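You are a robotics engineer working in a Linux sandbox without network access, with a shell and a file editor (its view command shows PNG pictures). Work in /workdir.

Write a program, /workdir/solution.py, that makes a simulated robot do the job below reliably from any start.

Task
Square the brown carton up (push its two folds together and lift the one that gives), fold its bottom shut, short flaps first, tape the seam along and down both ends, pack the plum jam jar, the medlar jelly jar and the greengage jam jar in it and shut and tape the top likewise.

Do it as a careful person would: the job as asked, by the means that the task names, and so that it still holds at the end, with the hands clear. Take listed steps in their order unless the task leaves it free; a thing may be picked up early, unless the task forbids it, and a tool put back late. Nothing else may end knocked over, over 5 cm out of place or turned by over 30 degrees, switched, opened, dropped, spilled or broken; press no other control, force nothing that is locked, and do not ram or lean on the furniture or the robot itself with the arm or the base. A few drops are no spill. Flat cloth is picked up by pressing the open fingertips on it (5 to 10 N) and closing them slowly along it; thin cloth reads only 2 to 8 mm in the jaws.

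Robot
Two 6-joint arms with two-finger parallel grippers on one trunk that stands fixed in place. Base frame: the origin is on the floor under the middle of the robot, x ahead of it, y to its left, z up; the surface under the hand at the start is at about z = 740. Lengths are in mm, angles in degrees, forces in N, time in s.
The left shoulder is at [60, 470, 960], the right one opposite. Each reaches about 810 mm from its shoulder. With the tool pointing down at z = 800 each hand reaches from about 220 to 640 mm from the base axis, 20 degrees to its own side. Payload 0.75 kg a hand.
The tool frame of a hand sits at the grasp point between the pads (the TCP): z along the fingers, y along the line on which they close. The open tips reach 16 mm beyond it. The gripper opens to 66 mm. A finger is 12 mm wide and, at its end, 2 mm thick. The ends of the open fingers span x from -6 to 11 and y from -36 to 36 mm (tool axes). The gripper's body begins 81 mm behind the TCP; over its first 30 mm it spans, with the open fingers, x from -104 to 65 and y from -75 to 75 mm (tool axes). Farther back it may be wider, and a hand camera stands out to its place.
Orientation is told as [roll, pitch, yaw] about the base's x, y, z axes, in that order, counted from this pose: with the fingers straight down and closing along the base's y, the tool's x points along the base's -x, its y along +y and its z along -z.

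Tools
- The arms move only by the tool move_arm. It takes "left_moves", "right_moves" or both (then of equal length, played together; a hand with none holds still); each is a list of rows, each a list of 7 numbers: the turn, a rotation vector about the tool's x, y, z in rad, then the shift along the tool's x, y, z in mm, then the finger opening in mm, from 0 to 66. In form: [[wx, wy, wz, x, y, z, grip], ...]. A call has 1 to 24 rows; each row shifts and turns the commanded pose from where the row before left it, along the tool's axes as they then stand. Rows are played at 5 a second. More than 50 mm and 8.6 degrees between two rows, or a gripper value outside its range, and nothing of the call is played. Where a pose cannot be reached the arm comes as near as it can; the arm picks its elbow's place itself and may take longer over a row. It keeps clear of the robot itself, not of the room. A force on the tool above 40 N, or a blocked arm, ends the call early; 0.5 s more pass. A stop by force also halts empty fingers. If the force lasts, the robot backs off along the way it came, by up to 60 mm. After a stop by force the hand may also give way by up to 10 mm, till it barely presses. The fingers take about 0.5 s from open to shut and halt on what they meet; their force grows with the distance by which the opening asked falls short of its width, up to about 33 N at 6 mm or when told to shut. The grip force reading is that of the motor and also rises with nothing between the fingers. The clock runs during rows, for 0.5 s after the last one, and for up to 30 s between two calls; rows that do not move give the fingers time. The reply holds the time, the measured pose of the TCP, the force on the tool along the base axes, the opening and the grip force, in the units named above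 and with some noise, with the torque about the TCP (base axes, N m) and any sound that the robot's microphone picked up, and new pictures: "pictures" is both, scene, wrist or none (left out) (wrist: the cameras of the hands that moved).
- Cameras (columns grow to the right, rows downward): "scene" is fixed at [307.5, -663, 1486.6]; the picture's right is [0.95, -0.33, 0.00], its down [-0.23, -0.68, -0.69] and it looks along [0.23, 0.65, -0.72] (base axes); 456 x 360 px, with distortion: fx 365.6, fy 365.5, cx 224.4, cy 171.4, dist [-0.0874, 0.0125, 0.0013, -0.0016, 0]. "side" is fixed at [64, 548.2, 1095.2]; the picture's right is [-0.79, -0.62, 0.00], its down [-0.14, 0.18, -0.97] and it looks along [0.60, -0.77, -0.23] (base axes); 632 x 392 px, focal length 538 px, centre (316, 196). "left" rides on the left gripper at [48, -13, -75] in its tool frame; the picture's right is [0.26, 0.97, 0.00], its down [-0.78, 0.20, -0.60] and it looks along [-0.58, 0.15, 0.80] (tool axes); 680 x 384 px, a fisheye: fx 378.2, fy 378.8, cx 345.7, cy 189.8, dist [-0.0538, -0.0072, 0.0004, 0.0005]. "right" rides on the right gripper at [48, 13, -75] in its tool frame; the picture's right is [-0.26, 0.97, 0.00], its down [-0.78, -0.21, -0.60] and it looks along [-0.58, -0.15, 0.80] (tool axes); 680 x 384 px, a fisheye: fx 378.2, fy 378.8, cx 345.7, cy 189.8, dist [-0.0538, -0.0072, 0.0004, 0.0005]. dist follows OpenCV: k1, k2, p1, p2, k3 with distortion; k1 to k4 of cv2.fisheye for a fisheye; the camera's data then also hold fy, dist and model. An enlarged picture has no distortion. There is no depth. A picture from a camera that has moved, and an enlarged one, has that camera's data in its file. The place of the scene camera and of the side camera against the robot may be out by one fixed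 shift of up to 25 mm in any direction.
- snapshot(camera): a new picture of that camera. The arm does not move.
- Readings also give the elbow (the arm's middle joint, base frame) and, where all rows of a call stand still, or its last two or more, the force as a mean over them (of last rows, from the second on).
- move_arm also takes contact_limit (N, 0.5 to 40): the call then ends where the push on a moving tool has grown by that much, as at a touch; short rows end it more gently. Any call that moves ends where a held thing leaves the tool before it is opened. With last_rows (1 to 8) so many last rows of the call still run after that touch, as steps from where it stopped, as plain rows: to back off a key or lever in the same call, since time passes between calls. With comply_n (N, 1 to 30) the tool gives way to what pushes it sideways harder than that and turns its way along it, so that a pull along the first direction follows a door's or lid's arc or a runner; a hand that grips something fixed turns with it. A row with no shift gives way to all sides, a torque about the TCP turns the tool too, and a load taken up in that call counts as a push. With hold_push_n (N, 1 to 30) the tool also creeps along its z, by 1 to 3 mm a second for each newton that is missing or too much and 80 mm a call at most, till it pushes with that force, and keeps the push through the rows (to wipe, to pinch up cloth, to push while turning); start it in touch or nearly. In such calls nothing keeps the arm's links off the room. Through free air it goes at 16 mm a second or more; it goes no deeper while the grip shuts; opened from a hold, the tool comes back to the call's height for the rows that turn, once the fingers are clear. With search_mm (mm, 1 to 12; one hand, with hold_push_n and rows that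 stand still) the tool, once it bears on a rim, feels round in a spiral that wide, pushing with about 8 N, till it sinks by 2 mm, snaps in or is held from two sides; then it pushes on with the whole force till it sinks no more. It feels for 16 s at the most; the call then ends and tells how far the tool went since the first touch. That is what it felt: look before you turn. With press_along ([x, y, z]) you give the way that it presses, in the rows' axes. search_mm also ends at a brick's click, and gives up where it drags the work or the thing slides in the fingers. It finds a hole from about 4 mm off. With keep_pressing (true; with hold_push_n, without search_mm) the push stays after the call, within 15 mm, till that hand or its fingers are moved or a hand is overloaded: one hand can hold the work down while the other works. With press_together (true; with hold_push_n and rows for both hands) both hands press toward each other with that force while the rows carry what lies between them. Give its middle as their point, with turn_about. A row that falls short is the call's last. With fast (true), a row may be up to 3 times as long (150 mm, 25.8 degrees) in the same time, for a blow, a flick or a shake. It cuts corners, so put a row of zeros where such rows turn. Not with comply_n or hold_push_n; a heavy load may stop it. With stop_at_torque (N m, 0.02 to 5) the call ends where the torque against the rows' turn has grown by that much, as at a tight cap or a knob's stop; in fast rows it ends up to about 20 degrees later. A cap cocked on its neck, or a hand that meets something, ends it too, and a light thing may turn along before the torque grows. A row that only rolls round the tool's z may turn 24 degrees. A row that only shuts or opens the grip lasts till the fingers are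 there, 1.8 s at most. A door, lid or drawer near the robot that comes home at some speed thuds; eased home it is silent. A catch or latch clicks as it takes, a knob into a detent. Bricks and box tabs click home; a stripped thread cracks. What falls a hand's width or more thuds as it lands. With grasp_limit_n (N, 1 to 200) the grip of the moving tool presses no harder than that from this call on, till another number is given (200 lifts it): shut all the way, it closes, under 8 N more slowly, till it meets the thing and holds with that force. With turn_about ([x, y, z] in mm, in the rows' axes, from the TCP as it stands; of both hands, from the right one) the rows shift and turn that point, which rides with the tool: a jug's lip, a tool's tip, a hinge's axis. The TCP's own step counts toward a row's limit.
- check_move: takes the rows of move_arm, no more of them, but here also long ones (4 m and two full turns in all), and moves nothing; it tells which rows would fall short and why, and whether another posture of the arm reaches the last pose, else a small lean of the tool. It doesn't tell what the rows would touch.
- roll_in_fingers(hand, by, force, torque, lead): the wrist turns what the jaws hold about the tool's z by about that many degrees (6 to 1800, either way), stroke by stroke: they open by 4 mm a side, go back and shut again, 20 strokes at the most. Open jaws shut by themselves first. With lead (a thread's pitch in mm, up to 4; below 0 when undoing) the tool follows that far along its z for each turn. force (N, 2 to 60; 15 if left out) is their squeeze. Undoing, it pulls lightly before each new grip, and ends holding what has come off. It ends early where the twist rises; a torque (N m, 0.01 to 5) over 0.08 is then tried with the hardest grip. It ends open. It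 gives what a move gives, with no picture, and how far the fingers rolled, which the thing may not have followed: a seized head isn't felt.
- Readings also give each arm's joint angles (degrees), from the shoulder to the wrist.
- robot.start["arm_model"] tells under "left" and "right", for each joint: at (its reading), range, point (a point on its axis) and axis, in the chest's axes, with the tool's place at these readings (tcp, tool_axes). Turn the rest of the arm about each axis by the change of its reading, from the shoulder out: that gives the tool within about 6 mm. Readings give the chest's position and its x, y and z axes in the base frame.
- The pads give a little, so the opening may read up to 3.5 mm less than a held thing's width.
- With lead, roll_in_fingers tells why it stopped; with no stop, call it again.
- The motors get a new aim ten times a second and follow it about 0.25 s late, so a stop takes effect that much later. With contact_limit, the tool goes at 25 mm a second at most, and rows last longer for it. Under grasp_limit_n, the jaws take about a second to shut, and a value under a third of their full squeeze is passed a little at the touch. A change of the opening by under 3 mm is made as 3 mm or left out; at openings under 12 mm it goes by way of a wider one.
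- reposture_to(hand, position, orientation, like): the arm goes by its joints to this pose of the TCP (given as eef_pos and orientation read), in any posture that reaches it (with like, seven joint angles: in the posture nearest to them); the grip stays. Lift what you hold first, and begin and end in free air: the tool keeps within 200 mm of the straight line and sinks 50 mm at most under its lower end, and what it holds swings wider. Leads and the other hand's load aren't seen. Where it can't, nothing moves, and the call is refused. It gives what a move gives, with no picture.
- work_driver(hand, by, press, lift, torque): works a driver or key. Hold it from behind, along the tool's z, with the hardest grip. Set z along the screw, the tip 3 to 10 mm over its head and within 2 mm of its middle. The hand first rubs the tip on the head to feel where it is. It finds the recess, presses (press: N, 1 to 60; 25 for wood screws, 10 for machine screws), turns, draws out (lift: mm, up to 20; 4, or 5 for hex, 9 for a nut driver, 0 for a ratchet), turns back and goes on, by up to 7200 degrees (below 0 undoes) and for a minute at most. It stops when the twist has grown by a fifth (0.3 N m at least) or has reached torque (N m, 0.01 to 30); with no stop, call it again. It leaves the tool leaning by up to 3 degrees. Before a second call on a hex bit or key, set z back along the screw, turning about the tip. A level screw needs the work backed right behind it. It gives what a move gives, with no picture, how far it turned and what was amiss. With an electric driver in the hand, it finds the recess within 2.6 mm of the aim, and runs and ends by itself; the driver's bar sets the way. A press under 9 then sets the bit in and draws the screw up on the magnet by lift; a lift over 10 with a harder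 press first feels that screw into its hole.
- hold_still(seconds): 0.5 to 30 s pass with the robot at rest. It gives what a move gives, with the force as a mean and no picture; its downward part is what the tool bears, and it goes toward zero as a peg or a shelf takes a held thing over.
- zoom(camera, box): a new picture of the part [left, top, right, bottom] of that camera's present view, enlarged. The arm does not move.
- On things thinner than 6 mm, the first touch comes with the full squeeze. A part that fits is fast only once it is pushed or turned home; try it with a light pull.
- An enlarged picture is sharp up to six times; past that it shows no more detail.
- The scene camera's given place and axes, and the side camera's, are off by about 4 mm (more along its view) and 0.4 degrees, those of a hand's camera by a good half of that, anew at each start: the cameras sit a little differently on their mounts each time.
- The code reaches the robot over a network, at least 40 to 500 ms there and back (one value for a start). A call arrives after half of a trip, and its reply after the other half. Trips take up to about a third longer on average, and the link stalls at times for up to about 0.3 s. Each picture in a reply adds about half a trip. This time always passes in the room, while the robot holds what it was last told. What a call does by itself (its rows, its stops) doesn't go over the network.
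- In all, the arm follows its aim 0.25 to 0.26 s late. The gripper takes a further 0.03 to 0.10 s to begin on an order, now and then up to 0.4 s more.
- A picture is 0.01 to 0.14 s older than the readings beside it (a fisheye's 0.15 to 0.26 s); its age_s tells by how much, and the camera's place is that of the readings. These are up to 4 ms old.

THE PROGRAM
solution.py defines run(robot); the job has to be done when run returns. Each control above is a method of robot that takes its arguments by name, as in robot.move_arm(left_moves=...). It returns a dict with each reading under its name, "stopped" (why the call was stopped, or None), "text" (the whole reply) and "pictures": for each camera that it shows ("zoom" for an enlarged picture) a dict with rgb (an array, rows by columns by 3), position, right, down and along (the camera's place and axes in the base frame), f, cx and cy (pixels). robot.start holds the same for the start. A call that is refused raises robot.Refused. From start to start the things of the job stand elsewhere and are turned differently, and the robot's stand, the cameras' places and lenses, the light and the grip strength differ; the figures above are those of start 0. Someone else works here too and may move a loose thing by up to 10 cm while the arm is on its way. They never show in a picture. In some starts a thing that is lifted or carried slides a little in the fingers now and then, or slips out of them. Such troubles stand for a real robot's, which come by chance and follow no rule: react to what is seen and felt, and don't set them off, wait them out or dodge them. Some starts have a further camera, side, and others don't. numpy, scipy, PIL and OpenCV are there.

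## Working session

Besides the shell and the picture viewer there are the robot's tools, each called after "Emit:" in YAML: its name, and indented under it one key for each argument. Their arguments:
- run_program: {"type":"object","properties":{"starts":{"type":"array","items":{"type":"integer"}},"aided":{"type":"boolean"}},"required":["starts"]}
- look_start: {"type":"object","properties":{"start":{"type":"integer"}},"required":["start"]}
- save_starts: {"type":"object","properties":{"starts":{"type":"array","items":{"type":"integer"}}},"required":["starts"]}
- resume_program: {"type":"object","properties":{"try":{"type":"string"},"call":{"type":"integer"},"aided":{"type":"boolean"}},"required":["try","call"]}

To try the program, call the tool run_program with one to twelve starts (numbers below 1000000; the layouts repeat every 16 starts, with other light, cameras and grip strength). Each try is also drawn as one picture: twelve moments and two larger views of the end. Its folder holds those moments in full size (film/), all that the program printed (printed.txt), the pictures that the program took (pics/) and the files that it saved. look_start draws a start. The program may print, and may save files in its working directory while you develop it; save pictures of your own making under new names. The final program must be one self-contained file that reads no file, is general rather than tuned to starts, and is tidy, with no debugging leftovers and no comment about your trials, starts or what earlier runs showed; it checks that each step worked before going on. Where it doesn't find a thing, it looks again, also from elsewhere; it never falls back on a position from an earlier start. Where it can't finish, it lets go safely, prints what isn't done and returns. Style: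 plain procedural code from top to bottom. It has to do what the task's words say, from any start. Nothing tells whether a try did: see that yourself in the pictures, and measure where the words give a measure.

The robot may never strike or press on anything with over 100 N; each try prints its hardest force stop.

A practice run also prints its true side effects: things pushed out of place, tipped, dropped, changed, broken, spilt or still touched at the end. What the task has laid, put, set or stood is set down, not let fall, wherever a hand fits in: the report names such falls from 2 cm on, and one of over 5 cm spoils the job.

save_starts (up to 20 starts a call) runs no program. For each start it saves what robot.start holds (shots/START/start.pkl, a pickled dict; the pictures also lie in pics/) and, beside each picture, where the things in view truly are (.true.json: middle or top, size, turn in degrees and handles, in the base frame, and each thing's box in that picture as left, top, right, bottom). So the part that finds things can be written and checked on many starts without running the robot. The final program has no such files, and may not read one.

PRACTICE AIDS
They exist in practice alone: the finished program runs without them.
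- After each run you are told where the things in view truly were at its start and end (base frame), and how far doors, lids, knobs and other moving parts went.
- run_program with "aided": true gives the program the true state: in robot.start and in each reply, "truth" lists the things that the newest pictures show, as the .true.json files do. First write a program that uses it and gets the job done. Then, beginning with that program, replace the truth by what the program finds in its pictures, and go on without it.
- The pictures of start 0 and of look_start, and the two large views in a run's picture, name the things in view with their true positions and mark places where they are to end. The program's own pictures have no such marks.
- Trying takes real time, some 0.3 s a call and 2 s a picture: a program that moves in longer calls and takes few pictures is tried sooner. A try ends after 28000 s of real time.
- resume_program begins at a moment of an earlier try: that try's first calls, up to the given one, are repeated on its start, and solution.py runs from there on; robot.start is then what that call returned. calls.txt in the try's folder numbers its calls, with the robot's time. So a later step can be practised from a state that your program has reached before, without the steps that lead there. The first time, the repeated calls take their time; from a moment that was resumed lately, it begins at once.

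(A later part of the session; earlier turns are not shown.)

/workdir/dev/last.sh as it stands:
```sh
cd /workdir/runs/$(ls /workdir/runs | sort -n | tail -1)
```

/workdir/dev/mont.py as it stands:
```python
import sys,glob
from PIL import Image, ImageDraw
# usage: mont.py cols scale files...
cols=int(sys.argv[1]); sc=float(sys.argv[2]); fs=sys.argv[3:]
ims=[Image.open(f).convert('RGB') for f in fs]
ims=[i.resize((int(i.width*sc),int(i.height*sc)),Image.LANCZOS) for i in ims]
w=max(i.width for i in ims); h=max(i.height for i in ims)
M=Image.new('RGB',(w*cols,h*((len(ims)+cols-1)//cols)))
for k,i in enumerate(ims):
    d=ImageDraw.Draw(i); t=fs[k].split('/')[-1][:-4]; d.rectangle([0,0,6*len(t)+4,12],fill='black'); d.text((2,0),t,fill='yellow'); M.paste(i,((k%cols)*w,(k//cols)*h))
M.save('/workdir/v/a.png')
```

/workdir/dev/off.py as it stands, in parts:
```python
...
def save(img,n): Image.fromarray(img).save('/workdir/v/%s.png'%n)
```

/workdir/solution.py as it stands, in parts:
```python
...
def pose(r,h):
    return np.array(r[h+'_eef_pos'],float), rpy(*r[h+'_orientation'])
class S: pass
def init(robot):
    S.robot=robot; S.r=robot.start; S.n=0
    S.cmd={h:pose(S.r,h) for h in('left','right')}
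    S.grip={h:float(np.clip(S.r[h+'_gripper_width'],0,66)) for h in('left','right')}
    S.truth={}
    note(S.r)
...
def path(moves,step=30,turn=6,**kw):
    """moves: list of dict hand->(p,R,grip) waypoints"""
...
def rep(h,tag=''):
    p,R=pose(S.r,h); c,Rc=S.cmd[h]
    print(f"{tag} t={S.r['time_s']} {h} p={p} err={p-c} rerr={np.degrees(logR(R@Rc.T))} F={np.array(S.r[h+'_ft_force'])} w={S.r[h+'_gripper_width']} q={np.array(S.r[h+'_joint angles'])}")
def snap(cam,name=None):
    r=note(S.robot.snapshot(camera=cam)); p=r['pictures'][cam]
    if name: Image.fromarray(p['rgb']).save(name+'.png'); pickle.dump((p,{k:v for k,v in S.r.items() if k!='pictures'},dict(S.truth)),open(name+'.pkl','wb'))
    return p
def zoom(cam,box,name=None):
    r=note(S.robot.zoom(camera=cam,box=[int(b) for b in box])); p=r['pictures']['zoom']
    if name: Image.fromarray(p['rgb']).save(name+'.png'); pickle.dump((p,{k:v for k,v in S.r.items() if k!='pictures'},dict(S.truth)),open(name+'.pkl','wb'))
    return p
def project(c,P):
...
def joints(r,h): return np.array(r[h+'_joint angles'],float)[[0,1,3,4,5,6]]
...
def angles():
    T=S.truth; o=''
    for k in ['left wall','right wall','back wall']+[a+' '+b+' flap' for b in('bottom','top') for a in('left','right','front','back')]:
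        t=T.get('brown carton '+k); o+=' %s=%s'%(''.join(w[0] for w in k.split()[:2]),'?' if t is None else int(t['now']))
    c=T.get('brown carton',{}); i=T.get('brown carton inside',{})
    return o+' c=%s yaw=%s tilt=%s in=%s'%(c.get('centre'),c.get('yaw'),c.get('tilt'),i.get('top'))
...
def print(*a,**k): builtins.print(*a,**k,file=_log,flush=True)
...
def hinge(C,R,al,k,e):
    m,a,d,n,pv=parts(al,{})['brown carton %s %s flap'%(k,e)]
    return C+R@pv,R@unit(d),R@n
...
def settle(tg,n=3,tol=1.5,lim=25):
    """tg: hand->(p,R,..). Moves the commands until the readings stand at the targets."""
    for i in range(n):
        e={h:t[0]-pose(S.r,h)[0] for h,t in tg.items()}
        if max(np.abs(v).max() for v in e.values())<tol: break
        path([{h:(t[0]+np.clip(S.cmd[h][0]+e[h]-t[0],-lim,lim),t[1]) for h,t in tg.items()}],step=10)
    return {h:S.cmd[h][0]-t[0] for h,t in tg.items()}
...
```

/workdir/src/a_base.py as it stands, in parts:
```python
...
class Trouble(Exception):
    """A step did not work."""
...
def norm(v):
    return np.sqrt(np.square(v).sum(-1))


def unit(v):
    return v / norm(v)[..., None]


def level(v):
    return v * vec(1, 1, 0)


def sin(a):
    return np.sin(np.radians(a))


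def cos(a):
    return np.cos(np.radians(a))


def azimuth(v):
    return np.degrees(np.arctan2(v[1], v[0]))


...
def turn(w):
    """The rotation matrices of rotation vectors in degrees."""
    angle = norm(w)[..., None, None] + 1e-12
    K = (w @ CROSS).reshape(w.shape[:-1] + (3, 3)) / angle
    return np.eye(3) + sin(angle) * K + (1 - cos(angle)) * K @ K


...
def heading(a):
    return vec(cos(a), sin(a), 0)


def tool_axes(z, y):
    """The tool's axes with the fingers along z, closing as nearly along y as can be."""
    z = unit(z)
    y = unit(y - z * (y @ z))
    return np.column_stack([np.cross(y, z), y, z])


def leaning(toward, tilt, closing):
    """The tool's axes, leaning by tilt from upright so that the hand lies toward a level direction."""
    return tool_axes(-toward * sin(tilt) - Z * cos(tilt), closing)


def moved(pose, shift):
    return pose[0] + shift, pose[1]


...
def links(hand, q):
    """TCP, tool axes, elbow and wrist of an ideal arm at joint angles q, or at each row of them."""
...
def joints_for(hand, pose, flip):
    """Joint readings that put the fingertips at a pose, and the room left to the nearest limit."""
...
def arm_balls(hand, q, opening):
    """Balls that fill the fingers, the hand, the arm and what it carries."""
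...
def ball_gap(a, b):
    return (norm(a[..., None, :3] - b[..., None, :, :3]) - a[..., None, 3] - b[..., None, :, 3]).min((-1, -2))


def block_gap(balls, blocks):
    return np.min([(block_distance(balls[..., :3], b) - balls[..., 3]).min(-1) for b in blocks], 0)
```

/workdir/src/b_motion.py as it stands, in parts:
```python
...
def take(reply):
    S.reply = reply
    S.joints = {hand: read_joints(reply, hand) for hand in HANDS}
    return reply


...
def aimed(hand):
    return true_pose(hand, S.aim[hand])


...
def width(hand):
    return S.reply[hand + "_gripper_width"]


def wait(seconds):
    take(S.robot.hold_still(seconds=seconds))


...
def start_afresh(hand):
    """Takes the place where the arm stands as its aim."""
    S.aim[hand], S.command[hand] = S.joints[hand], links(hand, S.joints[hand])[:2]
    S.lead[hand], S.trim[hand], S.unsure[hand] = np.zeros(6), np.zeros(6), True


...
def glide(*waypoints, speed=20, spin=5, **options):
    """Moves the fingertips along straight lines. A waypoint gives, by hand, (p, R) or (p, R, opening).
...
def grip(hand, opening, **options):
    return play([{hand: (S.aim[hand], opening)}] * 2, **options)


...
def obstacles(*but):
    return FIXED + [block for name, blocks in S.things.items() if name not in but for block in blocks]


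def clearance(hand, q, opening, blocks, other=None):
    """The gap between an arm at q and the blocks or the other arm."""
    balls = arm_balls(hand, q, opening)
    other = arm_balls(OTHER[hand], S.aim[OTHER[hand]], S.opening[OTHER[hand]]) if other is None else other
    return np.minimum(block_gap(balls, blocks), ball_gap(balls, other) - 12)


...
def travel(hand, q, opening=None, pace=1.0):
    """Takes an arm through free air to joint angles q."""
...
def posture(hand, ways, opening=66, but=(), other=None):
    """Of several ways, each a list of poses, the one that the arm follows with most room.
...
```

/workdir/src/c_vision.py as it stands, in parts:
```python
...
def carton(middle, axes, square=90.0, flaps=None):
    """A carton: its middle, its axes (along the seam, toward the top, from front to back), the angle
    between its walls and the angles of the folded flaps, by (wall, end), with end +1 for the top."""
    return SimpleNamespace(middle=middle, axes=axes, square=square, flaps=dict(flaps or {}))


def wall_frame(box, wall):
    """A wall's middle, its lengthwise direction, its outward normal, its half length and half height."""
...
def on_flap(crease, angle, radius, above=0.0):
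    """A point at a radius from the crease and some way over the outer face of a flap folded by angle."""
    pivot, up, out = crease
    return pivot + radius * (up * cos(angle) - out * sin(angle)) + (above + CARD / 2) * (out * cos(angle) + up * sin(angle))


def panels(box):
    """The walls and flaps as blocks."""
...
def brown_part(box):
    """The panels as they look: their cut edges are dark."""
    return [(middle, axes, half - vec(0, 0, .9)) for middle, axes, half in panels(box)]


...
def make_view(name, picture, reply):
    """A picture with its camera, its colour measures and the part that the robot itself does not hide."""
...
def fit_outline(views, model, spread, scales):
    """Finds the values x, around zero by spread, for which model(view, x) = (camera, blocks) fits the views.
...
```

```bash
cd /workdir
cat > dev/h.py <<'E'

# ---------------------------------------------------------------- dev harness
import pickle, builtins, base64, traceback, time
from PIL import Image
_log = open('log.txt', 'w')
def _f(a):
    if isinstance(a, dict): return ' '.join('%s:%s' % (k if not isinstance(k, tuple) else k[0][0] + 'tb'[k[1] < 0], _f(v)) for k, v in a.items())
    if isinstance(a, (list, tuple, np.ndarray)): return '(' + ' '.join(_f(x) for x in a) + ')'
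    if isinstance(a, (float, np.floating)): return ('%.2f' % a).rstrip('0').rstrip('.') if abs(a) < 1 else ('%.1f' % a).replace('.0', '') if abs(a) < 20 else '%.0f' % a
    return str(a)
def note(*a): builtins.print(*[_f(x) for x in a], file=_log, flush=True)
D = SimpleNamespace(n=0, T={}, flaps={}, square=2., fake=False)
def shot(cam, name):
    r = take(S.robot.snapshot(camera=cam)); D.n += 1
    for t in r.get('truth') or []: D.T[t['name']] = t
    if not D.fake: Image.fromarray(r['pictures'][cam]['rgb']).save('%02d_%s.png' % (D.n, name))
    return r
def true_box(T):
    for n, t in T.items():
        w = n.split()
        if n.endswith('wall'): D.square = 180 - t['now'] if 'back' in n else t['now']
        if n.endswith('flap'): D.flaps[w[2], 1 if w[3] == 'top' else -1] = t['now']
    box = carton(np.zeros(3), np.eye(3), D.square, D.flaps); a = []; b = []
    for n, t in T.items():
        w = n.split()
        if n == 'brown carton' or n.endswith('wall'): a.append(wall_frame(box, w[2] if len(w) > 2 else 'front')[0]); b.append(t['centre'])
        if n.endswith('flap'):
            k = w[2], 1 if w[3] == 'top' else -1; H = hinge(box, *k); a += [H[0], on_flap(H, D.flaps[k], 35.3, -CARD / 2)]; b += [t['pivot'], t['centre']]
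    if len(a) < 4: return None
    a = np.array(a); b = np.array(b); R = Rotation.align_vectors(b - b.mean(0), a - a.mean(0))[0].as_matrix()
    return carton(b.mean(0) - R @ a.mean(0), R, D.square, D.flaps)
def show(box): return 'C', np.round(box.middle), 'yaw', azimuth(box.axes[:, 0]), 'up', np.round(box.axes[:, 1] * 57.3), 'sq', box.square, {k: round(v) for k, v in box.flaps.items() if abs(v) > 2.5}
def truth(tag, cams=('side',), hands=HANDS):
    if D.fake: return getattr(S, 'box', None)
    D.T = {}
    for c in cams:
        try: shot(c, tag)
        except S.robot.Refused: shot('scene', tag)
    box = true_box(D.T)
    note(tag, *(show(box) if box else ()), *[x for h in hands for x in (h[0].upper(), np.round(lag(h)), np.round(S.reply[h + '_ft_force']), round(width(h)))])
    return box
def zoom_at(cam, P, rad, name):
    if D.fake: return
    r = take(S.robot.snapshot(camera=cam)); v = make_view(cam, r['pictures'][cam], r); u = project(v, P); k = v.focal[0] * rad / norm(P - v.position); H, W = v.rgb.shape[:2]
    r = S.robot.zoom(camera=cam, box=[int(b) for b in (max(0, u[0] - k * W / H), max(0, u[1] - k), min(W, u[0] + k * W / H), min(H, u[1] + k))]); D.n += 1
    Image.fromarray(r['pictures']['zoom']['rgb']).save('%02d_%s.png' % (D.n, name))
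def checkpoint(name):
    wait(.5); note('CK', name, 't', str(S.reply['time_s']))
    pickle.dump(({k: v for k, v in vars(S).items() if k != 'robot'}, D.flaps, D.square), open('ck_%s.pkl' % name, 'wb'))
def keep(name, obj):
    if not D.fake: pickle.dump(obj, open(name + '.pkl', 'wb'))
def run(robot):
    begin(robot)
    if STATE:
        s, D.flaps, D.square = pickle.loads(base64.b64decode(STATE)); vars(S).update(s); take(robot.start)
    try: experiment()
    except Exception: note(*traceback.format_exc().split('\n')[-9:][::1]) if not D.fake else traceback.print_exc()
E
cat > dev/mk.py <<'E'
"""python3 dev/mk.py dev/EXP.py [runs/X/ck_name.pkl] : builds the dev solution.py, prints the resume call"""
import sys,glob,pickle,base64,os,re
src=''.join(open(f).read() for f in sorted(glob.glob('/workdir/src/[a-y]_*.py')))
state=''
if len(sys.argv)>2:
    s=pickle.load(open(sys.argv[2],'rb')); t=s[0]['reply']['time_s']; pickle.dump(s,open('/tmp/ck.pkl','wb')); s[0].pop('reply'); state=base64.b64encode(pickle.dumps(s)).decode()
    d=os.path.dirname(sys.argv[2]); c=[l.split()[0] for l in open(d+'/calls.txt') if abs(float(l.split()[1])-t)<.06]; print('resume',os.path.basename(d),c)
open('/workdir/solution.py','w').write(src+open('/workdir/dev/h.py').read()+'STATE=%r\n'%state+open(sys.argv[1]).read())
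E
cat > src/d_looking.py <<'E'

# ---------------------------------------------------------------- looking

def begin(robot):
    S.robot, S.things = robot, {}
    S.errors, S.load = {h: np.zeros((3, 6)) for h in HANDS}, {h: np.zeros((0, 4)) for h in HANDS}
    S.aim, S.command, S.lead, S.trim, S.unsure = {}, {}, {}, {}, {}
    take(robot.start)
    S.opening = {h: min(max(width(h), 0), 66) for h in HANDS}
    for hand in HANDS:
        start_afresh(hand)


def look(name):
    reply = take(S.robot.snapshot(camera=name))
    return make_view(name, reply["pictures"][name], reply)


def camera_pose(hand, target, toward, elevation, distance, roll=0):
    """The pose at which a hand's camera faces a target from a level direction."""
    s = SIDE[hand]
    along = -toward * cos(elevation) - Z * sin(elevation)
    R = turn(along * roll) @ tool_axes(along, np.cross(along, Z)) @ tool_axes(vec(-.58, .15 * s, .8), vec(.26 * s, .97, 0)).T
    return target - along * distance - R @ (vec(48, -13 * s, -75) - TCP_TO_TIP), R


def face(hand, target, bearing, elevation, distance):
    """Takes a hand to where its camera faces a target, as nearly from the given side as it can."""
    best, blocks = (-1e9, None), obstacles()
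    for swing in (0, -20, 20, -45, 45):
        for rise in (0, 12, -12):
            for roll in range(0, 360, 30):
                pose = camera_pose(hand, target, heading(bearing + swing), min(elevation + rise, 88), distance, roll)
                q, room = joints_for(hand, pose, 1)
                score = -abs(swing) - abs(rise) - .1 * np.abs(q - S.aim[hand]).sum()
                if room > 8 and score > best[0] and clearance(hand, q, 66, blocks) > 25:
                    best = score, q
    if best[1] is None:
        raise Trouble("the %s hand finds no place to look from" % hand)
    travel(hand, best[1], 66)


def put_carton(box):
    S.box, S.things["carton"] = box, panels(box)


def fit_carton(views, box, doubt, flaps=None):
    """Fits a carton that stands on the table to the views.

    doubt is in mm; flaps gives the doubt in the angles of those that may have moved.
    """
    flaps = flaps or {}

    def shaped(x):
        angles = {**box.flaps, **{key: box.flaps.get(key, 0) + a for key, a in zip(flaps, x[7:])}}
        return carton(box.middle + x[:3], turn(x[3:6]) @ box.axes, box.square + x[6], angles)

    def model(view, x):
        return view, brown_part(shaped(x))

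    spread = vec(doubt, doubt, 2, 1, 1, doubt / 2, doubt / 3, *flaps.values())
    scales = [s for s in (32, 24, 16, 10, 6, 4, 2.5, 1.5, 1.5) if s < 1.5 * max([doubt, *flaps.values()]) + 3]
    x, _, share = fit_outline(views, model, spread, scales)
    return shaped(x), share

E
cat > dev/fake.py <<'E'
"""dry run of the dev solution.py from the checkpoint last built in: kinematics only"""
import sys,os,pickle
src=open('/workdir/solution.py').read(); os.makedirs('/tmp/fk',exist_ok=True); os.chdir('/tmp/fk')
exec(compile(src,'solution.py','exec')); D.fake=True
r0=pickle.load(open(sys.argv[1] if len(sys.argv)>1 else '/tmp/ck.pkl','rb')); r0=r0[0]['reply'] if 'reply' in r0[0] else r0[1]
class Fake:
    Refused=KeyboardInterrupt
    def __init__(s): s.n=0; s.first=True; s.start=r0
    def reply(s):
        r=dict(r0,text='',stopped=None,pictures={})
        for h in HANDS:
            p,R=links(h,S.aim[h])[:2]; r[h+'_eef_pos']=p; r[h+'_orientation']=Rotation.from_matrix(R@TOOL_DOWN).as_euler('xyz',degrees=True); r[h+'_joint angles']=np.insert(S.aim[h],2,0); r[h+'_gripper_width']=S.opening[h]
        return r
    def move_arm(s,**k): return s.reply()
    snapshot=zoom=hold_still=move_arm
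    def reposture_to(s,hand,like,**k): S.aim[hand]=np.delete(like,2); return s.reply()
_play=play
def play(track,**o):
    w={}
    for st in track:
        q={h:st[h] if h in st else (S.aim[h],S.opening[h]) for h in HANDS}; B={h:arm_balls(h,*q[h]) for h in HANDS}; g={'arms':ball_gap(*B.values())-6}
        for h in st:
            b=B[h][18:40]; g[h[0]+' fixed']=block_gap(b,FIXED)-6
            for n,bl in S.things.items(): g[h[0]+' '+n]=block_gap(b,bl)-2
        for k,v in g.items(): w[k]=min(w.get(k,0),round(float(v)))
    w={k:v for k,v in w.items() if v<0}
    if w:
        f=sys._getframe(1)
        while f.f_code.co_name in('glide','shift','grip','settle','travel'): f=f.f_back
        note('HIT',w,src.split('\n')[f.f_lineno-1].strip()[:60])
    return _play(track,**o)
def look(name): return None
def fit_carton(views,box,*a,**k): return box,1
if 'fake_hooks' in globals(): fake_hooks()
run(Fake()); print(open('log.txt').read())
E
cat > dev/x1.py <<'E'
def experiment():
    S.errors={'left':np.array([.4,-.4,-.1,-1.8,2.5,2.7,.1,-.8,-1,0,0,0,-.9,4.5,-.1,0,0,-.1]).reshape(3,6),'right':np.array([.8,-.3,0,-3,2.1,-2.6,-.1,.8,-1.3,0,0,.1,1.7,-.5,-1.9,0,.1,0]).reshape(3,6)}
    S.things={'leaflet':[(vec(720,-150,872),np.eye(3),vec(96,215,133))],'gun':[(vec(439,-441,769),turn(Z*10),vec(154,63,29))]}
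    b=truth('s',('scene','side')) or carton(vec(380,-20,859),turn(X*-90),90,{('left',-1):79,('right',-1):79})
    note({k:v['centre'] for k,v in D.T.items() if 'carton' not in k or 'leaf' in k})
    put_carton(b)
    for h in HANDS:
        face(h,b.middle+Z*40,SIDE[h]*100,55,330); note(h,S.aim[h],S.joints[h]-S.aim[h],lag(h)); settle(h); note(lag(h))
    V=[look(h) for h in HANDS]; keep('V',(V,b))
    b,sh=fit_carton(V,b,8,{k:5 for k in b.flaps if k[1]<0}); note(sh,*show(b)); put_carton(b)
    checkpoint('yawed')
E
python3 dev/mk.py dev/x1.py && python3 dev/fake.py /workdir/v/st4.pkl
```

```text
left (28 12.9 86 63 82 31) (-0 -0 -0 0 0 0) (0 0 0)
(0 0 0)
right (39 22 56 18.5 110 -23) (-0 0 -0 0 0 0) (0 0 0)
(0 0 0)
1 C (380 -20 859) yaw 0 up (0 0 -57) sq 90 lb:79 rb:79
CK yawed t 0.0
```

Emit:
resume_program:
  try: "028_start4"
  call: 126
  aided: true

```text
start 4: the program ran to its end; ended at 244 s after 1 calls; force stops 0; side effects: none; picture: runs/035_start4/film.png
truly, at the start (base frame, mm): brown carton middle [395.0, 4.0, 742.0], turned -79.0 degrees; plum jam jar middle [576.0, 185.0, 772.0], turned -12.0 degrees; brown carton inside top [353.0, -4.0, 813.0], turned -79.0 degrees; medlar jelly jar middle [343.0, 278.0, 772.0], turned -140.0 degrees; greengage jam jar middle [433.0, 246.0, 772.0], turned 154.0 degrees; brown carton left bottom flap middle [310.0, 18.0, 748.0], turned to 0.0 degrees (shut 90.0, open 0.0); brown carton front bottom flap middle [312.0, -12.0, 742.0], turned to 0.0 degrees (shut 90.0, open 0.0); brown carton left wall middle [389.0, 33.0, 748.0], turned to 2.0 degrees (shut 90.0, open 0.0); brown carton back bottom flap middle [339.0, -149.0, 751.0], turned to 0.0 degrees (shut 90.0, open 0.0);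 brown carton back wall middle [421.0, -134.0, 751.0], turned to 178.0 degrees (shut 90.0, open 0.0); brown carton left top flap middle [467.0, 49.0, 748.0], turned to 0.0 degrees (shut 90.0, open 0.0); brown carton front top flap middle [477.0, 20.0, 742.0], turned to 0.0 degrees (shut 90.0, open 0.0); brown carton right bottom flap middle [348.0, -178.0, 744.0], turned to -0.0 degrees (shut 90.0, open 0.0); brown carton right wall middle [427.0, -163.0, 744.0], turned to 2.0 degrees (shut 90.0, open 0.0); brown carton back top flap middle [503.0, -118.0, 751.0], turned to 0.0 degrees (shut 90.0, open 0.0); brown carton right top flap middle [505.0, -148.0, 744.0], turned to -0.0 degrees (shut 90.0, open 0.0)
truly, at the end (base frame, mm): brown carton middle [373.0, -105.0, 859.0], turned 4.0 degrees; plum jam jar middle [588.0, 198.0, 772.0], turned -12.0 degrees; brown carton inside top [368.0, -33.0, 901.0], turned 4.0 degrees; medlar jelly jar middle [343.0, 278.0, 772.0], turned -140.0 degrees; greengage jam jar middle [422.0, 259.0, 772.0], turned 161.0 degrees; brown carton front bottom flap middle [373.0, -104.0, 943.0], turned to 0.7 degrees (shut 90.0, open 0.0); brown carton back bottom flap middle [370.0, 40.0, 943.0], turned to -1.3 degrees (shut 90.0, open 0.0); brown carton left bottom flap middle [305.0, -39.0, 910.0], turned to 79.4 degrees (shut 90.0, open 0.0); brown carton right bottom flap middle [438.0, -27.0, 910.0], turned to 78.6 degrees (shut 90.0, open 0.0); brown carton back wall middle [370.0, 39.0, 859.0], turned to 92.7 degrees (shut 90.0, open 0.0); brown carton left wall middle [270.0, -39.0, 859.0], turned to 87.3 degrees (shut 90.0, open 0.0); brown carton front top flap middle [373.0, -104.0, 775.0], turned to 1.3 degrees (shut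 90.0, open 0.0); brown carton back top flap middle [370.0, 38.0, 775.0], turned to 0.7 degrees (shut 90.0, open 0.0); brown carton left top flap middle [270.0, -39.0, 779.0], turned to -0.0 degrees (shut 90.0, open 0.0); brown carton right top flap middle [473.0, -27.0, 779.0], turned to 0.0 degrees (shut 90.0, open 0.0); red tape gun middle [439.0, -441.0, 769.0], turned 10.0 degrees
truly, parts that move: brown carton left bottom flap turns from 90 (shut) to 0 (open) degrees: 0 at the start, 0 to 79.4 on the way, 79.4 at the end; brown carton front bottom flap turns from 90 (shut) to 0 (open) degrees: 0 at the start, 0 to 0.7 on the way, 0.7 at the end; brown carton left wall turns from 90 (shut) to 0 (open) degrees: 2 at the start, 2 to 87.3 on the way, 87.3 at the end; brown carton back bottom flap turns from 90 (shut) to 0 (open) degrees: 0 at the start, -1.3 to 0 on the way, -1.3 at the end; brown carton back wall turns from 90 (shut) to 0 (open) degrees: 178 at the start, 92.7 to 178 on the way, 92.7 at the end; brown carton left top flap turns from 90 (shut) to 0 (open) degrees: 0 at the start, 0 to 0 on the way, -0 at the end; brown carton front top flap turns from 90 (shut) to 0 (open) degrees: 0 at the start, 0 to 1.3 on the way, 1.3 at the end; brown carton right bottom flap turns from 90 (shut) to 0 (open) degrees: -0 at the start, -0 to 78.6 on the way, 78.6 at the end
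```

```bash
. /workdir/dev/last.sh; pwd; cat log.txt; tail -22 calls.txt | tr '\n' ';'
```

```text
/workdir/runs/035_start4
    r = take(S.robot.snapshot(camera=cam)); D.n += 1   File "solution.py", line 219, in take     S.joints = {hand: read_joints(reply, hand) for hand in HANDS}                       ~~~~~~~~~~~^^^^^^^^^^^^^   File "solution.py", line 212, in read_joints     coarse = np.delete(np.array(reply[hand + "_joint angles"], float), 2)                                 ~~~~~^^^^^^^^^^^^^^^^^^^^^^^^ KeyError: 'left_joint angles' 
106 203.3 s move_arm;107 203.6 s snapshot;108 205.5 s move_arm;109 216.3 s hold_still;110 216.5 s snapshot;111 216.9 s snapshot;112 217.2 s snapshot;113 217.6 s snapshot;114 223.4 s move_arm;115 225.9 s move_arm;116 227.6 s move_arm;117 228.9 s move_arm;118 229.9 s move_arm;119 235.5 s move_arm;120 237.6 s move_arm;121 239.0 s move_arm;122 240.2 s move_arm;123 241.5 s move_arm;124 243.0 s move_arm;125 243.2 s snapshot;126 243.6 s snapshot;127 244.0 s snapshot;
```

```bash
cd /workdir; python3 - <<'E'
s=open('src/d_looking.py').read()
s=s.replace('''    reply = take(S.robot.snapshot(camera=name))
    return make_view(name, reply["pictures"][name], reply)''','''    wait(.5)
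    return make_view(name, S.robot.snapshot(camera=name)["pictures"][name], S.reply)''')
open('src/d_looking.py','w').write(s)
s=open('dev/h.py').read()
s=s.replace("r = take(S.robot.snapshot(camera=cam)); D.n","r = S.robot.snapshot(camera=cam); D.n").replace("r = take(S.robot.snapshot(camera=cam)); v = make_view(cam, r['pictures'][cam], r)","r = S.robot.snapshot(camera=cam); v = make_view(cam, r['pictures'][cam], S.reply)")
s=s.replace("note(*traceback.format_exc().split('\\n')[-9:][::1])","note(*[l.strip() for l in traceback.format_exc().split('\\n') if l.strip(' ~^')][-9:])")
open('dev/h.py','w').write(s)
E
python3 dev/mk.py dev/x1.py
```

```text
(no output)
```

Emit:
resume_program:
  try: "028_start4"
  call: 126
  aided: true

```text
start 4: the program ran to its end; ended at 262 s after 15 calls; force stops 0; side effects: none; picture: runs/036_start4/film.png
truly, at the start (base frame, mm): brown carton middle [395.0, 4.0, 742.0], turned -79.0 degrees; plum jam jar middle [576.0, 185.0, 772.0], turned -12.0 degrees; brown carton inside top [353.0, -4.0, 813.0], turned -79.0 degrees; medlar jelly jar middle [343.0, 278.0, 772.0], turned -140.0 degrees; greengage jam jar middle [433.0, 246.0, 772.0], turned 154.0 degrees; brown carton left bottom flap middle [310.0, 18.0, 748.0], turned to 0.0 degrees (shut 90.0, open 0.0); brown carton front bottom flap middle [312.0, -12.0, 742.0], turned to 0.0 degrees (shut 90.0, open 0.0); brown carton left wall middle [389.0, 33.0, 748.0], turned to 2.0 degrees (shut 90.0, open 0.0); brown carton back bottom flap middle [339.0, -149.0, 751.0], turned to 0.0 degrees (shut 90.0, open 0.0); brown carton back wall middle [421.0, -134.0, 751.0], turned to 178.0 degrees (shut 90.0, open 0.0); brown carton left top flap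 middle [467.0, 49.0, 748.0], turned to 0.0 degrees (shut 90.0, open 0.0); brown carton front top flap middle [477.0, 20.0, 742.0], turned to 0.0 degrees (shut 90.0, open 0.0); brown carton right bottom flap middle [348.0, -178.0, 744.0], turned to -0.0 degrees (shut 90.0, open 0.0); brown carton right wall middle [427.0, -163.0, 744.0], turned to 2.0 degrees (shut 90.0, open 0.0); brown carton back top flap middle [503.0, -118.0, 751.0], turned to 0.0 degrees (shut 90.0, open 0.0); brown carton right top flap middle [505.0, -148.0, 744.0], turned to -0.0 degrees (shut 90.0, open 0.0)
truly, at the end (base frame, mm): brown carton middle [373.0, -105.0, 859.0], turned 4.0 degrees; plum jam jar middle [588.0, 198.0, 772.0], turned -12.0 degrees; brown carton inside top [368.0, -33.0, 901.0], turned 4.0 degrees; medlar jelly jar middle [343.0, 278.0, 772.0], turned -140.0 degrees; greengage jam jar middle [422.0, 259.0, 772.0], turned 161.0 degrees; brown carton front bottom flap middle [373.0, -104.0, 943.0], turned to 0.7 degrees (shut 90.0, open 0.0); brown carton back bottom flap middle [370.0, 40.0, 943.0], turned to -1.3 degrees (shut 90.0, open 0.0); brown carton left bottom flap middle [305.0, -39.0, 910.0], turned to 79.4 degrees (shut 90.0, open 0.0); brown carton right bottom flap middle [438.0, -27.0, 910.0], turned to 78.6 degrees (shut 90.0, open 0.0); brown carton back wall middle [370.0, 39.0, 859.0], turned to 92.7 degrees (shut 90.0, open 0.0); brown carton left wall middle [270.0, -39.0, 859.0], turned to 87.3 degrees (shut 90.0, open 0.0); brown carton front top flap middle [373.0, -104.0, 775.0], turned to 1.3 degrees (shut 90.0, open 0.0); brown carton back top flap middle [370.0, 38.0, 775.0], turned to 0.7 degrees (shut 90.0, open 0.0); brown carton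 left top flap middle [270.0, -39.0, 779.0], turned to -0.0 degrees (shut 90.0, open 0.0); brown carton right top flap middle [473.0, -27.0, 779.0], turned to 0.0 degrees (shut 90.0, open 0.0); red tape gun middle [439.0, -441.0, 769.0], turned 10.0 degrees
truly, parts that move: brown carton left bottom flap turns from 90 (shut) to 0 (open) degrees: 0 at the start, 0 to 79.4 on the way, 79.4 at the end; brown carton front bottom flap turns from 90 (shut) to 0 (open) degrees: 0 at the start, 0 to 0.7 on the way, 0.7 at the end; brown carton left wall turns from 90 (shut) to 0 (open) degrees: 2 at the start, 2 to 87.3 on the way, 87.3 at the end; brown carton back bottom flap turns from 90 (shut) to 0 (open) degrees: 0 at the start, -1.3 to 0 on the way, -1.3 at the end; brown carton back wall turns from 90 (shut) to 0 (open) degrees: 178 at the start, 92.7 to 178 on the way, 92.7 at the end; brown carton left top flap turns from 90 (shut) to 0 (open) degrees: 0 at the start, 0 to 0 on the way, -0 at the end; brown carton front top flap turns from 90 (shut) to 0 (open) degrees: 0 at the start, 0 to 1.3 on the way, 1.3 at the end; brown carton right bottom flap turns from 90 (shut) to 0 (open) degrees: -0 at the start, -0 to 78.6 on the way, 78.6 at the end
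```

```bash
. /workdir/dev/last.sh; pwd; cat log.txt; tail -n +127 calls.txt | tr '\n' ';'
```

```text
/workdir/runs/036_start4
s C (372 -33 859) yaw 3.6 up (-0 -0 -57) sq 87 lb:79 rb:79 L (0 0 0) (1 0 -1) 0 R (0 0 0) (5 4 1) 36
plum jam jar:(588 198 772) medlar jelly jar:(343 278 772) greengage jam jar:(422 259 772) red tape gun:(439 -441 769)
left (30 12.7 86 63 80 32) (-0.04 0.6 0.62 -0.41 -0.11 -0.06) (0.53 0.89 -9.2)
(-0.2 0.15 1.5)
right (25 14 78 50 99 16.2) (0.06 0.94 0.22 -0.5 -0 -0.2) (1.5 -0.22 -8.6)
(-0.25 0.62 -1.1)
0.83 C (365 -35 860) yaw 4.2 up (0 -0 -57) sq 87 lb:80 rb:79
CK yawed t 261.7
127 244.0 s snapshot;128 244.4 s snapshot;129 245.6 s reposture_to;130 248.0 s move_arm;131 249.2 s move_arm;132 250.3 s move_arm;133 251.6 s move_arm;134 252.6 s reposture_to;135 255.7 s move_arm;136 256.9 s move_arm;137 258.1 s hold_still;138 258.4 s snapshot;139 259.7 s hold_still;140 260.0 s snapshot;141 261.7 s hold_still;
```

```bash
cd /workdir; python3 - <<'E'
s=open('dev/h.py').read()
s=s.replace("def run(robot):",'''_play0=play; SERVO=[]
def play(track, **o):
    r=_play0(track, **o); who=sys._getframe(1).f_code.co_name
    if r: SERVO.extend((who,h,S.aim[h],S.lead[h],S.trim[h].copy(),S.joints[h],S.reply[h+'_ft_force']) for h in track[0])
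    return r
def run(robot):''').replace("import pickle,","import sys, pickle,")
s+="    keep('servo',SERVO)\n"
open('dev/h.py','w').write(s)
E
cat > dev/x2.py <<'E'
def pusher(H,ang,above,R,rad=52,opening=0): return on_flap(H,ang,rad,above),R,opening
def experiment():
    b=S.box; along=unit(level(b.axes[:,0])); top=b.middle+Z*44.5
    H={h:max((hinge(b,w,-1) for w in('front','back')),key=lambda c:SIDE[h]*c[0][1]) for h in HANDS}
    out=H['left'][2]; P=top+out*22
    Rs=[leaning(out,12,s*along) for s in(1,-1)]
    i,q=posture('left',[[(P+Z*z,R) for z in(95,0)] for R in Rs],40); RL=Rs[i]
    travel('left',q,38); glide({'left':(P+Z*30,RL)}); settle('left'); glide({'left':(P+Z*3,RL)},speed=8); truth('in',hands=['left'])
    grip('left',66); truth('open',hands=['left']); glide({'left':(P-Z*12,RL)},speed=4); truth('down',('side','left'),['left'])
    def plan(h):
        o=H[h][2]; Rs=[leaning(o,42,s*along) for s in(1,-1)]
        i,q=posture(h,[[moved(pusher(H[h],0,35,R)[:2],Z*20),pusher(H[h],0,0,R)[:2],pusher(H[h],90,0,R)[:2]] for R in Rs],0,but=['carton'])
        travel(h,q,0); glide({h:pusher(H[h],0,15,Rs[i])}); settle(h); return Rs[i]
    RR=plan('right')
    for a0 in(0,30,60):
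        glide(*[{'right':pusher(H['right'],a,2,RR)} for a in range(a0+10,a0+31,10)],speed=6); truth('r%d'%(a0+30))
    glide({'right':pusher(H['right'],90,-6,RR,45)},speed=4); truth('press')
    grip('left',38); glide({'left':(P+Z*95,RL)}); truth('leftout',('side','scene'))
    RL=plan('left')
    for a0 in(0,30,60):
        glide(*[{'left':pusher(H['left'],a,2,RL)} for a in range(a0+10,a0+31,10)],speed=6); truth('l%d'%(a0+30))
    glide({'left':pusher(H['left'],90,-3,RL,45)},speed=4); truth('both'); wait(15); checkpoint('shut')
    glide({h:moved(aimed(h),Z*70+H[h][2]*20) for h in HANDS}); truth('rel'); wait(10); truth('rel',('side','scene'))
E
python3 dev/mk.py dev/x2.py runs/036_start4/ck_yawed.pkl && python3 dev/fake.py
```

```text
resume 036_start4 ['141']
posture left 14.7 0 (55 40 39 7.8 89 -32)
HIT l carton:-7 grip('left',66); truth('open',hands=['left']); glide({'left'
posture right -38 0 (29 6 106 49 55 96)
HIT arms:-7 glide(*[{'right':pusher(H['right'],a,2,RR)} for a in range(a
HIT arms:-32 glide(*[{'right':pusher(H['right'],a,2,RR)} for a in range(a
HIT arms:-34 r carton:-4 glide(*[{'right':pusher(H['right'],a,2,RR)} for a in range(a
HIT arms:-18 r carton:-3 glide({'right':pusher(H['right'],90,-6,RR,45)},speed=4); tru
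HIT arms:-12 l carton:-7 grip('left',38); glide({'left':(P+Z*95,RL)}); truth('leftout
posture left 37 0 (41 8.9 102 44 43 -71)
HIT l carton:-5 glide(*[{'left':pusher(H['left'],a,2,RL)} for a in range(a0+
HIT l carton:-4 glide({'left':pusher(H['left'],90,-3,RL,45)},speed=4); truth
CK shut t 261.7
```

```bash
cd /workdir; python3 - <<'E'
s=open('src/a_base.py').read()
a=s.index('def tool_axes'); b=s.index('def moved')
s=s[:a]+'''def tool_axes(z, x):
    """The tool's axes with the fingers along z and the camera as nearly toward x as can be."""
    z = unit(z)
    x = unit(x - z * (x @ z))
    return np.column_stack([x, np.cross(z, x), z])


def leaning(toward, tilt, camera):
    """The tool's axes, leaning by tilt from upright so that the hand lies toward a level direction."""
    return tool_axes(-toward * sin(tilt) - Z * cos(tilt), camera)


'''+s[b:]
open('src/a_base.py','w').write(s)
s=open('dev/x2.py').read()
s=s.replace("Rs=[leaning(out,12,s*along) for s in(1,-1)]","Rs=[leaning(out,15,-out)]").replace("Rs=[leaning(o,42,s*along) for s in(1,-1)]","Rs=[leaning(o,t,-o) for t in(42,)]").replace("Z*95","Z*85")
open('dev/x2.py','w').write(s)
E
python3 dev/mk.py dev/x2.py runs/036_start4/ck_yawed.pkl && python3 dev/fake.py
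```

```text
resume 036_start4 ['141']
posture left 14.3 0 (54 35 48 9.5 82 146)
posture right 21 0 (29 6 106 49 55 96)
HIT r carton:-4 glide(*[{'right':pusher(H['right'],a,2,RR)} for a in range(a
HIT r carton:-3 glide({'right':pusher(H['right'],90,-6,RR,45)},speed=4); tru
posture left 37 0 (40 8.7 103 44 42 107)
HIT l carton:-4 glide(*[{'left':pusher(H['left'],a,2,RL)} for a in range(a0+
HIT l carton:-3 glide({'left':pusher(H['left'],90,-3,RL,45)},speed=4); truth
CK shut t 261.7
```

Emit:
resume_program:
  try: "036_start4"
  call: 141
  aided: true

```text
start 4: the program ran to its end; ended at 350 s after 47 calls; force stops 0; side effects: none; picture: runs/037_start4/film.png
truly, at the start (base frame, mm): brown carton middle [395.0, 4.0, 742.0], turned -79.0 degrees; plum jam jar middle [576.0, 185.0, 772.0], turned -12.0 degrees; brown carton inside top [353.0, -4.0, 813.0], turned -79.0 degrees; medlar jelly jar middle [343.0, 278.0, 772.0], turned -140.0 degrees; greengage jam jar middle [433.0, 246.0, 772.0], turned 154.0 degrees; brown carton left bottom flap middle [310.0, 18.0, 748.0], turned to 0.0 degrees (shut 90.0, open 0.0); brown carton front bottom flap middle [312.0, -12.0, 742.0], turned to 0.0 degrees (shut 90.0, open 0.0); brown carton left wall middle [389.0, 33.0, 748.0], turned to 2.0 degrees (shut 90.0, open 0.0); brown carton back bottom flap middle [339.0, -149.0, 751.0], turned to 0.0 degrees (shut 90.0, open 0.0); brown carton back wall middle [421.0, -134.0, 751.0], turned to 178.0 degrees (shut 90.0, open 0.0); brown carton left top flap middle [467.0, 49.0, 748.0], turned to 0.0 degrees (shut 90.0, open 0.0); brown carton front top flap middle [477.0, 20.0, 742.0], turned to 0.0 degrees (shut 90.0, open 0.0); brown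 carton right bottom flap middle [348.0, -178.0, 744.0], turned to -0.0 degrees (shut 90.0, open 0.0); brown carton right wall middle [427.0, -163.0, 744.0], turned to 2.0 degrees (shut 90.0, open 0.0); brown carton back top flap middle [503.0, -118.0, 751.0], turned to 0.0 degrees (shut 90.0, open 0.0); brown carton right top flap middle [505.0, -148.0, 744.0], turned to -0.0 degrees (shut 90.0, open 0.0)
truly, at the end (base frame, mm): brown carton middle [368.0, -105.0, 859.0], turned 3.0 degrees; plum jam jar middle [588.0, 198.0, 772.0], turned -12.0 degrees; brown carton inside top [364.0, -33.0, 901.0], turned 3.0 degrees; medlar jelly jar middle [343.0, 278.0, 772.0], turned -140.0 degrees; greengage jam jar middle [422.0, 259.0, 772.0], turned 161.0 degrees; brown carton front bottom flap middle [366.0, -76.0, 929.0], turned to 53.1 degrees (shut 90.0, open 0.0); brown carton back bottom flap middle [368.0, 11.0, 930.0], turned to 50.3 degrees (shut 90.0, open 0.0); brown carton right bottom flap middle [433.0, -28.0, 904.0], turned to 88.6 degrees (shut 90.0, open 0.0); brown carton left bottom flap middle [301.0, -38.0, 904.0], turned to 88.7 degrees (shut 90.0, open 0.0); brown carton back wall middle [366.0, 39.0, 859.0], turned to 92.8 degrees (shut 90.0, open 0.0); brown carton right wall middle [469.0, -27.0, 859.0], turned to 87.2 degrees (shut 90.0, open 0.0); brown carton left wall middle [265.0, -39.0, 859.0], turned to 87.2 degrees (shut 90.0, open 0.0); brown carton front top flap middle [368.0, -104.0, 775.0], turned to 1.4 degrees (shut 90.0, open 0.0); brown carton back top flap middle [366.0, 39.0, 775.0], turned to 0.1 degrees (shut 90.0, open 0.0); brown carton right top flap middle [469.0, -28.0, 779.0], turned to 0.0 degrees (shut 90.0,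 open 0.0); brown carton left top flap middle [265.0, -39.0, 779.0], turned to -0.0 degrees (shut 90.0, open 0.0)
truly, parts that move: brown carton left bottom flap turns from 90 (shut) to 0 (open) degrees: 0 at the start, 0 to 92.7 on the way, 88.7 at the end; brown carton front bottom flap turns from 90 (shut) to 0 (open) degrees: 0 at the start, 0 to 90.4 on the way, 53.1 at the end; brown carton left wall turns from 90 (shut) to 0 (open) degrees: 2 at the start, 2 to 87.3 on the way, 87.2 at the end; brown carton back bottom flap turns from 90 (shut) to 0 (open) degrees: 0 at the start, -1.3 to 86 on the way, 50.3 at the end; brown carton back wall turns from 90 (shut) to 0 (open) degrees: 178 at the start, 92.7 to 178 on the way, 92.8 at the end; brown carton left top flap turns from 90 (shut) to 0 (open) degrees: 0 at the start, 0 to 0 on the way, -0 at the end; brown carton front top flap turns from 90 (shut) to 0 (open) degrees: 0 at the start, 0 to 4.6 on the way, 1.4 at the end; brown carton right bottom flap turns from 90 (shut) to 0 (open) degrees: -0 at the start, -0 to 91.4 on the way, 88.6 at the end
```

```bash
. /workdir/dev/last.sh; pwd; cat log.txt; ls *.png | tr '\n' ' '
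```

```text
/workdir/runs/037_start4
posture left 14.3 0 (54 35 48 9.5 82 146)
in C (372 -33 859) yaw 3.6 up (-0 -0 -57) sq 87 lb:79 rb:79 L (-1 2 4) (1 -1 2) 38
open C (370 -34 859) yaw 3.6 up (-0 -0 -57) sq 87 lb:78 rb:76 L (-1 1 6) (-2 1 10) 54
down C (370 -36 859) yaw 3.5 up (-0 -0 -57) sq 87 lb:86 rb:84 ft:4 L (-0 -3 16) (0 -0 10) 52
posture right 21 0 (29 6 106 49 55 96)
r30 C (374 -31 859) yaw 4.2 up (0 -0 -57) sq 87 fb:16 lb:90 rb:89 L (3 4 6) (-1 5 5) 50 R (13 -13 -0) (-3 -8 1) 0
r60 C (374 -30 859) yaw 4.1 up (0 0 -57) sq 87 fb:43 lb:92 rb:91 L (4 6 4) (-1 3 3) 50 R (15 -10 7) (-1 -8 4) 0
r90 C (374 -30 859) yaw 4.2 up (0 0 -57) sq 87 fb:78 lb:92 rb:91 L (4 5 4) (-0 1 3) 50 R (14 -5 11) (4 0 8) 0
press C (371 -32 859) yaw 3.5 up (-0 -0 -57) sq 87 fb:90 lb:93 rb:91 L (0 3 3) (0 2 3) 50 R (8 -0 11) (4 3 8) 0
leftout C (371 -32 859) yaw 3.5 up (-0 -0 -57) sq 87 fb:90 lb:91 rb:91 L (1 2 -3) (-3 3 -2) 40 R (8 -0 10) (4 2 9) 0
posture left 37 0 (40 8.7 103 44 42 107)
l30 C (371 -33 859) yaw 3.5 up (-0 0 -57) sq 87 fb:90 bb:23 lb:91 rb:91 L (11 10 3) (-4 10 1) 0 R (8 -2 10) (1 -3 11) 0
l60 C (371 -33 859) yaw 3.5 up (-0 0 -57) sq 87 fb:90 bb:50 lb:91 rb:90 L (11 7 5) (-5 8 4) 0 R (8 -2 9) (1 -3 10) 0
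l90 C (371 -34 859) yaw 3.6 up (-0 0 -57) sq 87 fb:90 bb:80 lb:91 rb:90 L (11 4 10) (2 2 7) 0 R (8 -2 10) (2 -2 12) 0
both C (371 -33 859) yaw 3.5 up (-0 0 -57) sq 87 fb:90 bb:86 lb:90 rb:90 L (8 -1 11) (6 -5 4) 0 R (8 -2 10) (4 2 10) 0
CK shut t 335.9
rel C (367 -33 859) yaw 3.3 up (-0 -0 -57) sq 87 fb:53 bb:50 lb:89 rb:89 L (-1 0 -3) (0 -1 -4) 0 R (1 1 -2) (0 -0 -3) 0
rel C (367 -33 859) yaw 3.3 up (-0 -0 -57) sq 87 fb:53 bb:50 lb:89 rb:89 L (-0 -0 2) (1 -1 -2) 0 R (1 1 2) (2 2 -1) 0
01_in.png 02_open.png 03_down.png 04_down.png 05_r30.png 06_r60.png 07_r90.png 08_press.png 09_leftout.png 10_leftout.png 11_l30.png 12_l60.png 13_l90.png 14_both.png 15_rel.png 16_rel.png 17_rel.png film.png 
```

```bash
cd /workdir
cat > dev/x3.py <<'E'
def experiment():
    b=S.box; b.flaps.update({('front',-1):53,('back',-1):50,('left',-1):89,('right',-1):89}); put_carton(b)
    glide({h:moved(aimed(h),Z*80+Y*SIDE[h]*40) for h in HANDS})
    G=vec(500,-425,770)
    for n,(t,be,el,d) in enumerate([(vec(439,-441,770),180,75,300),(G,180,80,190),(G+X*50,90,35,200),(G+X*50,-90,40,200),(vec(400,-460,770),90,40,220)]):
        try: face('right',t,be,el,d)
        except Trouble as e: note(e); continue
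        v=look('right'); keep('g%d'%n,v); shot('right','g%d'%n)
    note(D.T.get('red tape gun'))
    checkpoint('gunlook')
E
python3 dev/mk.py dev/x3.py runs/037_start4/ck_shut.pkl && python3 dev/fake.py
```

```text
resume 037_start4 ['183']
None
CK gunlook t 335.9
```

Emit:
resume_program:
  try: "037_start4"
  call: 183
  aided: true

```text
start 4: the program ran to its end; ended at 367 s after 22 calls; force stops 0; side effects: none; picture: runs/038_start4/film.png
truly, at the start (base frame, mm): brown carton middle [395.0, 4.0, 742.0], turned -79.0 degrees; plum jam jar middle [576.0, 185.0, 772.0], turned -12.0 degrees; brown carton inside top [353.0, -4.0, 813.0], turned -79.0 degrees; medlar jelly jar middle [343.0, 278.0, 772.0], turned -140.0 degrees; greengage jam jar middle [433.0, 246.0, 772.0], turned 154.0 degrees; brown carton left bottom flap middle [310.0, 18.0, 748.0], turned to 0.0 degrees (shut 90.0, open 0.0); brown carton front bottom flap middle [312.0, -12.0, 742.0], turned to 0.0 degrees (shut 90.0, open 0.0); brown carton left wall middle [389.0, 33.0, 748.0], turned to 2.0 degrees (shut 90.0, open 0.0); brown carton back bottom flap middle [339.0, -149.0, 751.0], turned to 0.0 degrees (shut 90.0, open 0.0); brown carton back wall middle [421.0, -134.0, 751.0], turned to 178.0 degrees (shut 90.0, open 0.0); brown carton left top flap middle [467.0, 49.0, 748.0], turned to 0.0 degrees (shut 90.0, open 0.0); brown carton front top flap middle [477.0, 20.0, 742.0], turned to 0.0 degrees (shut 90.0, open 0.0); brown carton right bottom flap middle [348.0, -178.0, 744.0], turned to -0.0 degrees (shut 90.0, open 0.0); brown carton right wall middle [427.0, -163.0, 744.0], turned to 2.0 degrees (shut 90.0, open 0.0); brown carton back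 top flap middle [503.0, -118.0, 751.0], turned to 0.0 degrees (shut 90.0, open 0.0); brown carton right top flap middle [505.0, -148.0, 744.0], turned to -0.0 degrees (shut 90.0, open 0.0)
truly, at the end (base frame, mm): brown carton middle [369.0, -106.0, 859.0], turned 3.0 degrees; plum jam jar middle [588.0, 198.0, 772.0], turned -12.0 degrees; brown carton inside top [365.0, -34.0, 901.0], turned 3.0 degrees; medlar jelly jar middle [343.0, 278.0, 772.0], turned -140.0 degrees; greengage jam jar middle [422.0, 259.0, 772.0], turned 161.0 degrees; brown carton back bottom flap middle [369.0, 11.0, 930.0], turned to 50.3 degrees (shut 90.0, open 0.0); red tape gun middle [439.0, -441.0, 769.0], turned 10.0 degrees; brown carton right bottom flap middle [434.0, -29.0, 904.0], turned to 88.6 degrees (shut 90.0, open 0.0); brown carton front bottom flap middle [367.0, -77.0, 929.0], turned to 53.1 degrees (shut 90.0, open 0.0); brown carton back wall middle [368.0, 38.0, 859.0], turned to 92.8 degrees (shut 90.0, open 0.0); brown carton left bottom flap middle [302.0, -39.0, 904.0], turned to 88.7 degrees (shut 90.0, open 0.0); brown carton left wall middle [267.0, -39.0, 859.0], turned to 87.2 degrees (shut 90.0, open 0.0); brown carton back top flap middle [368.0, 38.0, 775.0], turned to 0.2 degrees (shut 90.0, open 0.0); brown carton right top flap middle [470.0, -29.0, 779.0], turned to 0.0 degrees (shut 90.0, open 0.0); brown carton left top flap middle [267.0, -39.0, 779.0], turned to -0.0 degrees (shut 90.0, open 0.0); brown carton front top flap middle [369.0, -105.0, 775.0], turned to 1.4 degrees (shut 90.0, open 0.0)
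truly, parts that move: brown carton left bottom flap turns from 90 (shut) to 0 (open) degrees: 0 at the start, 0 to 92.7 on the way, 88.7 at the end; brown carton front bottom flap turns from 90 (shut) to 0 (open) degrees: 0 at the start, 0 to 90.4 on the way, 53.1 at the end; brown carton left wall turns from 90 (shut) to 0 (open) degrees: 2 at the start, 2 to 87.3 on the way, 87.2 at the end; brown carton back bottom flap turns from 90 (shut) to 0 (open) degrees: 0 at the start, -1.3 to 86 on the way, 50.3 at the end; brown carton back wall turns from 90 (shut) to 0 (open) degrees: 178 at the start, 92.7 to 178 on the way, 92.8 at the end; brown carton left top flap turns from 90 (shut) to 0 (open) degrees: 0 at the start, 0 to 0 on the way, -0 at the end; brown carton front top flap turns from 90 (shut) to 0 (open) degrees: 0 at the start, 0 to 4.6 on the way, 1.4 at the end; brown carton right bottom flap turns from 90 (shut) to 0 (open) degrees: -0 at the start, -0 to 91.4 on the way, 88.6 at the end
```

```bash
. /workdir/dev/last.sh; pwd; cat log.txt; python3 ../../dev/mont.py 2 1 0[2-5]_g*.png
```

```text
/workdir/runs/038_start4
name:red tape gun centre:(439 -441 769) size:(307 125 58) yaw:10 tilt:0 foot_top_z:(740 798) handles:((350 -474 769))
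CK gunlook t 366.6
```

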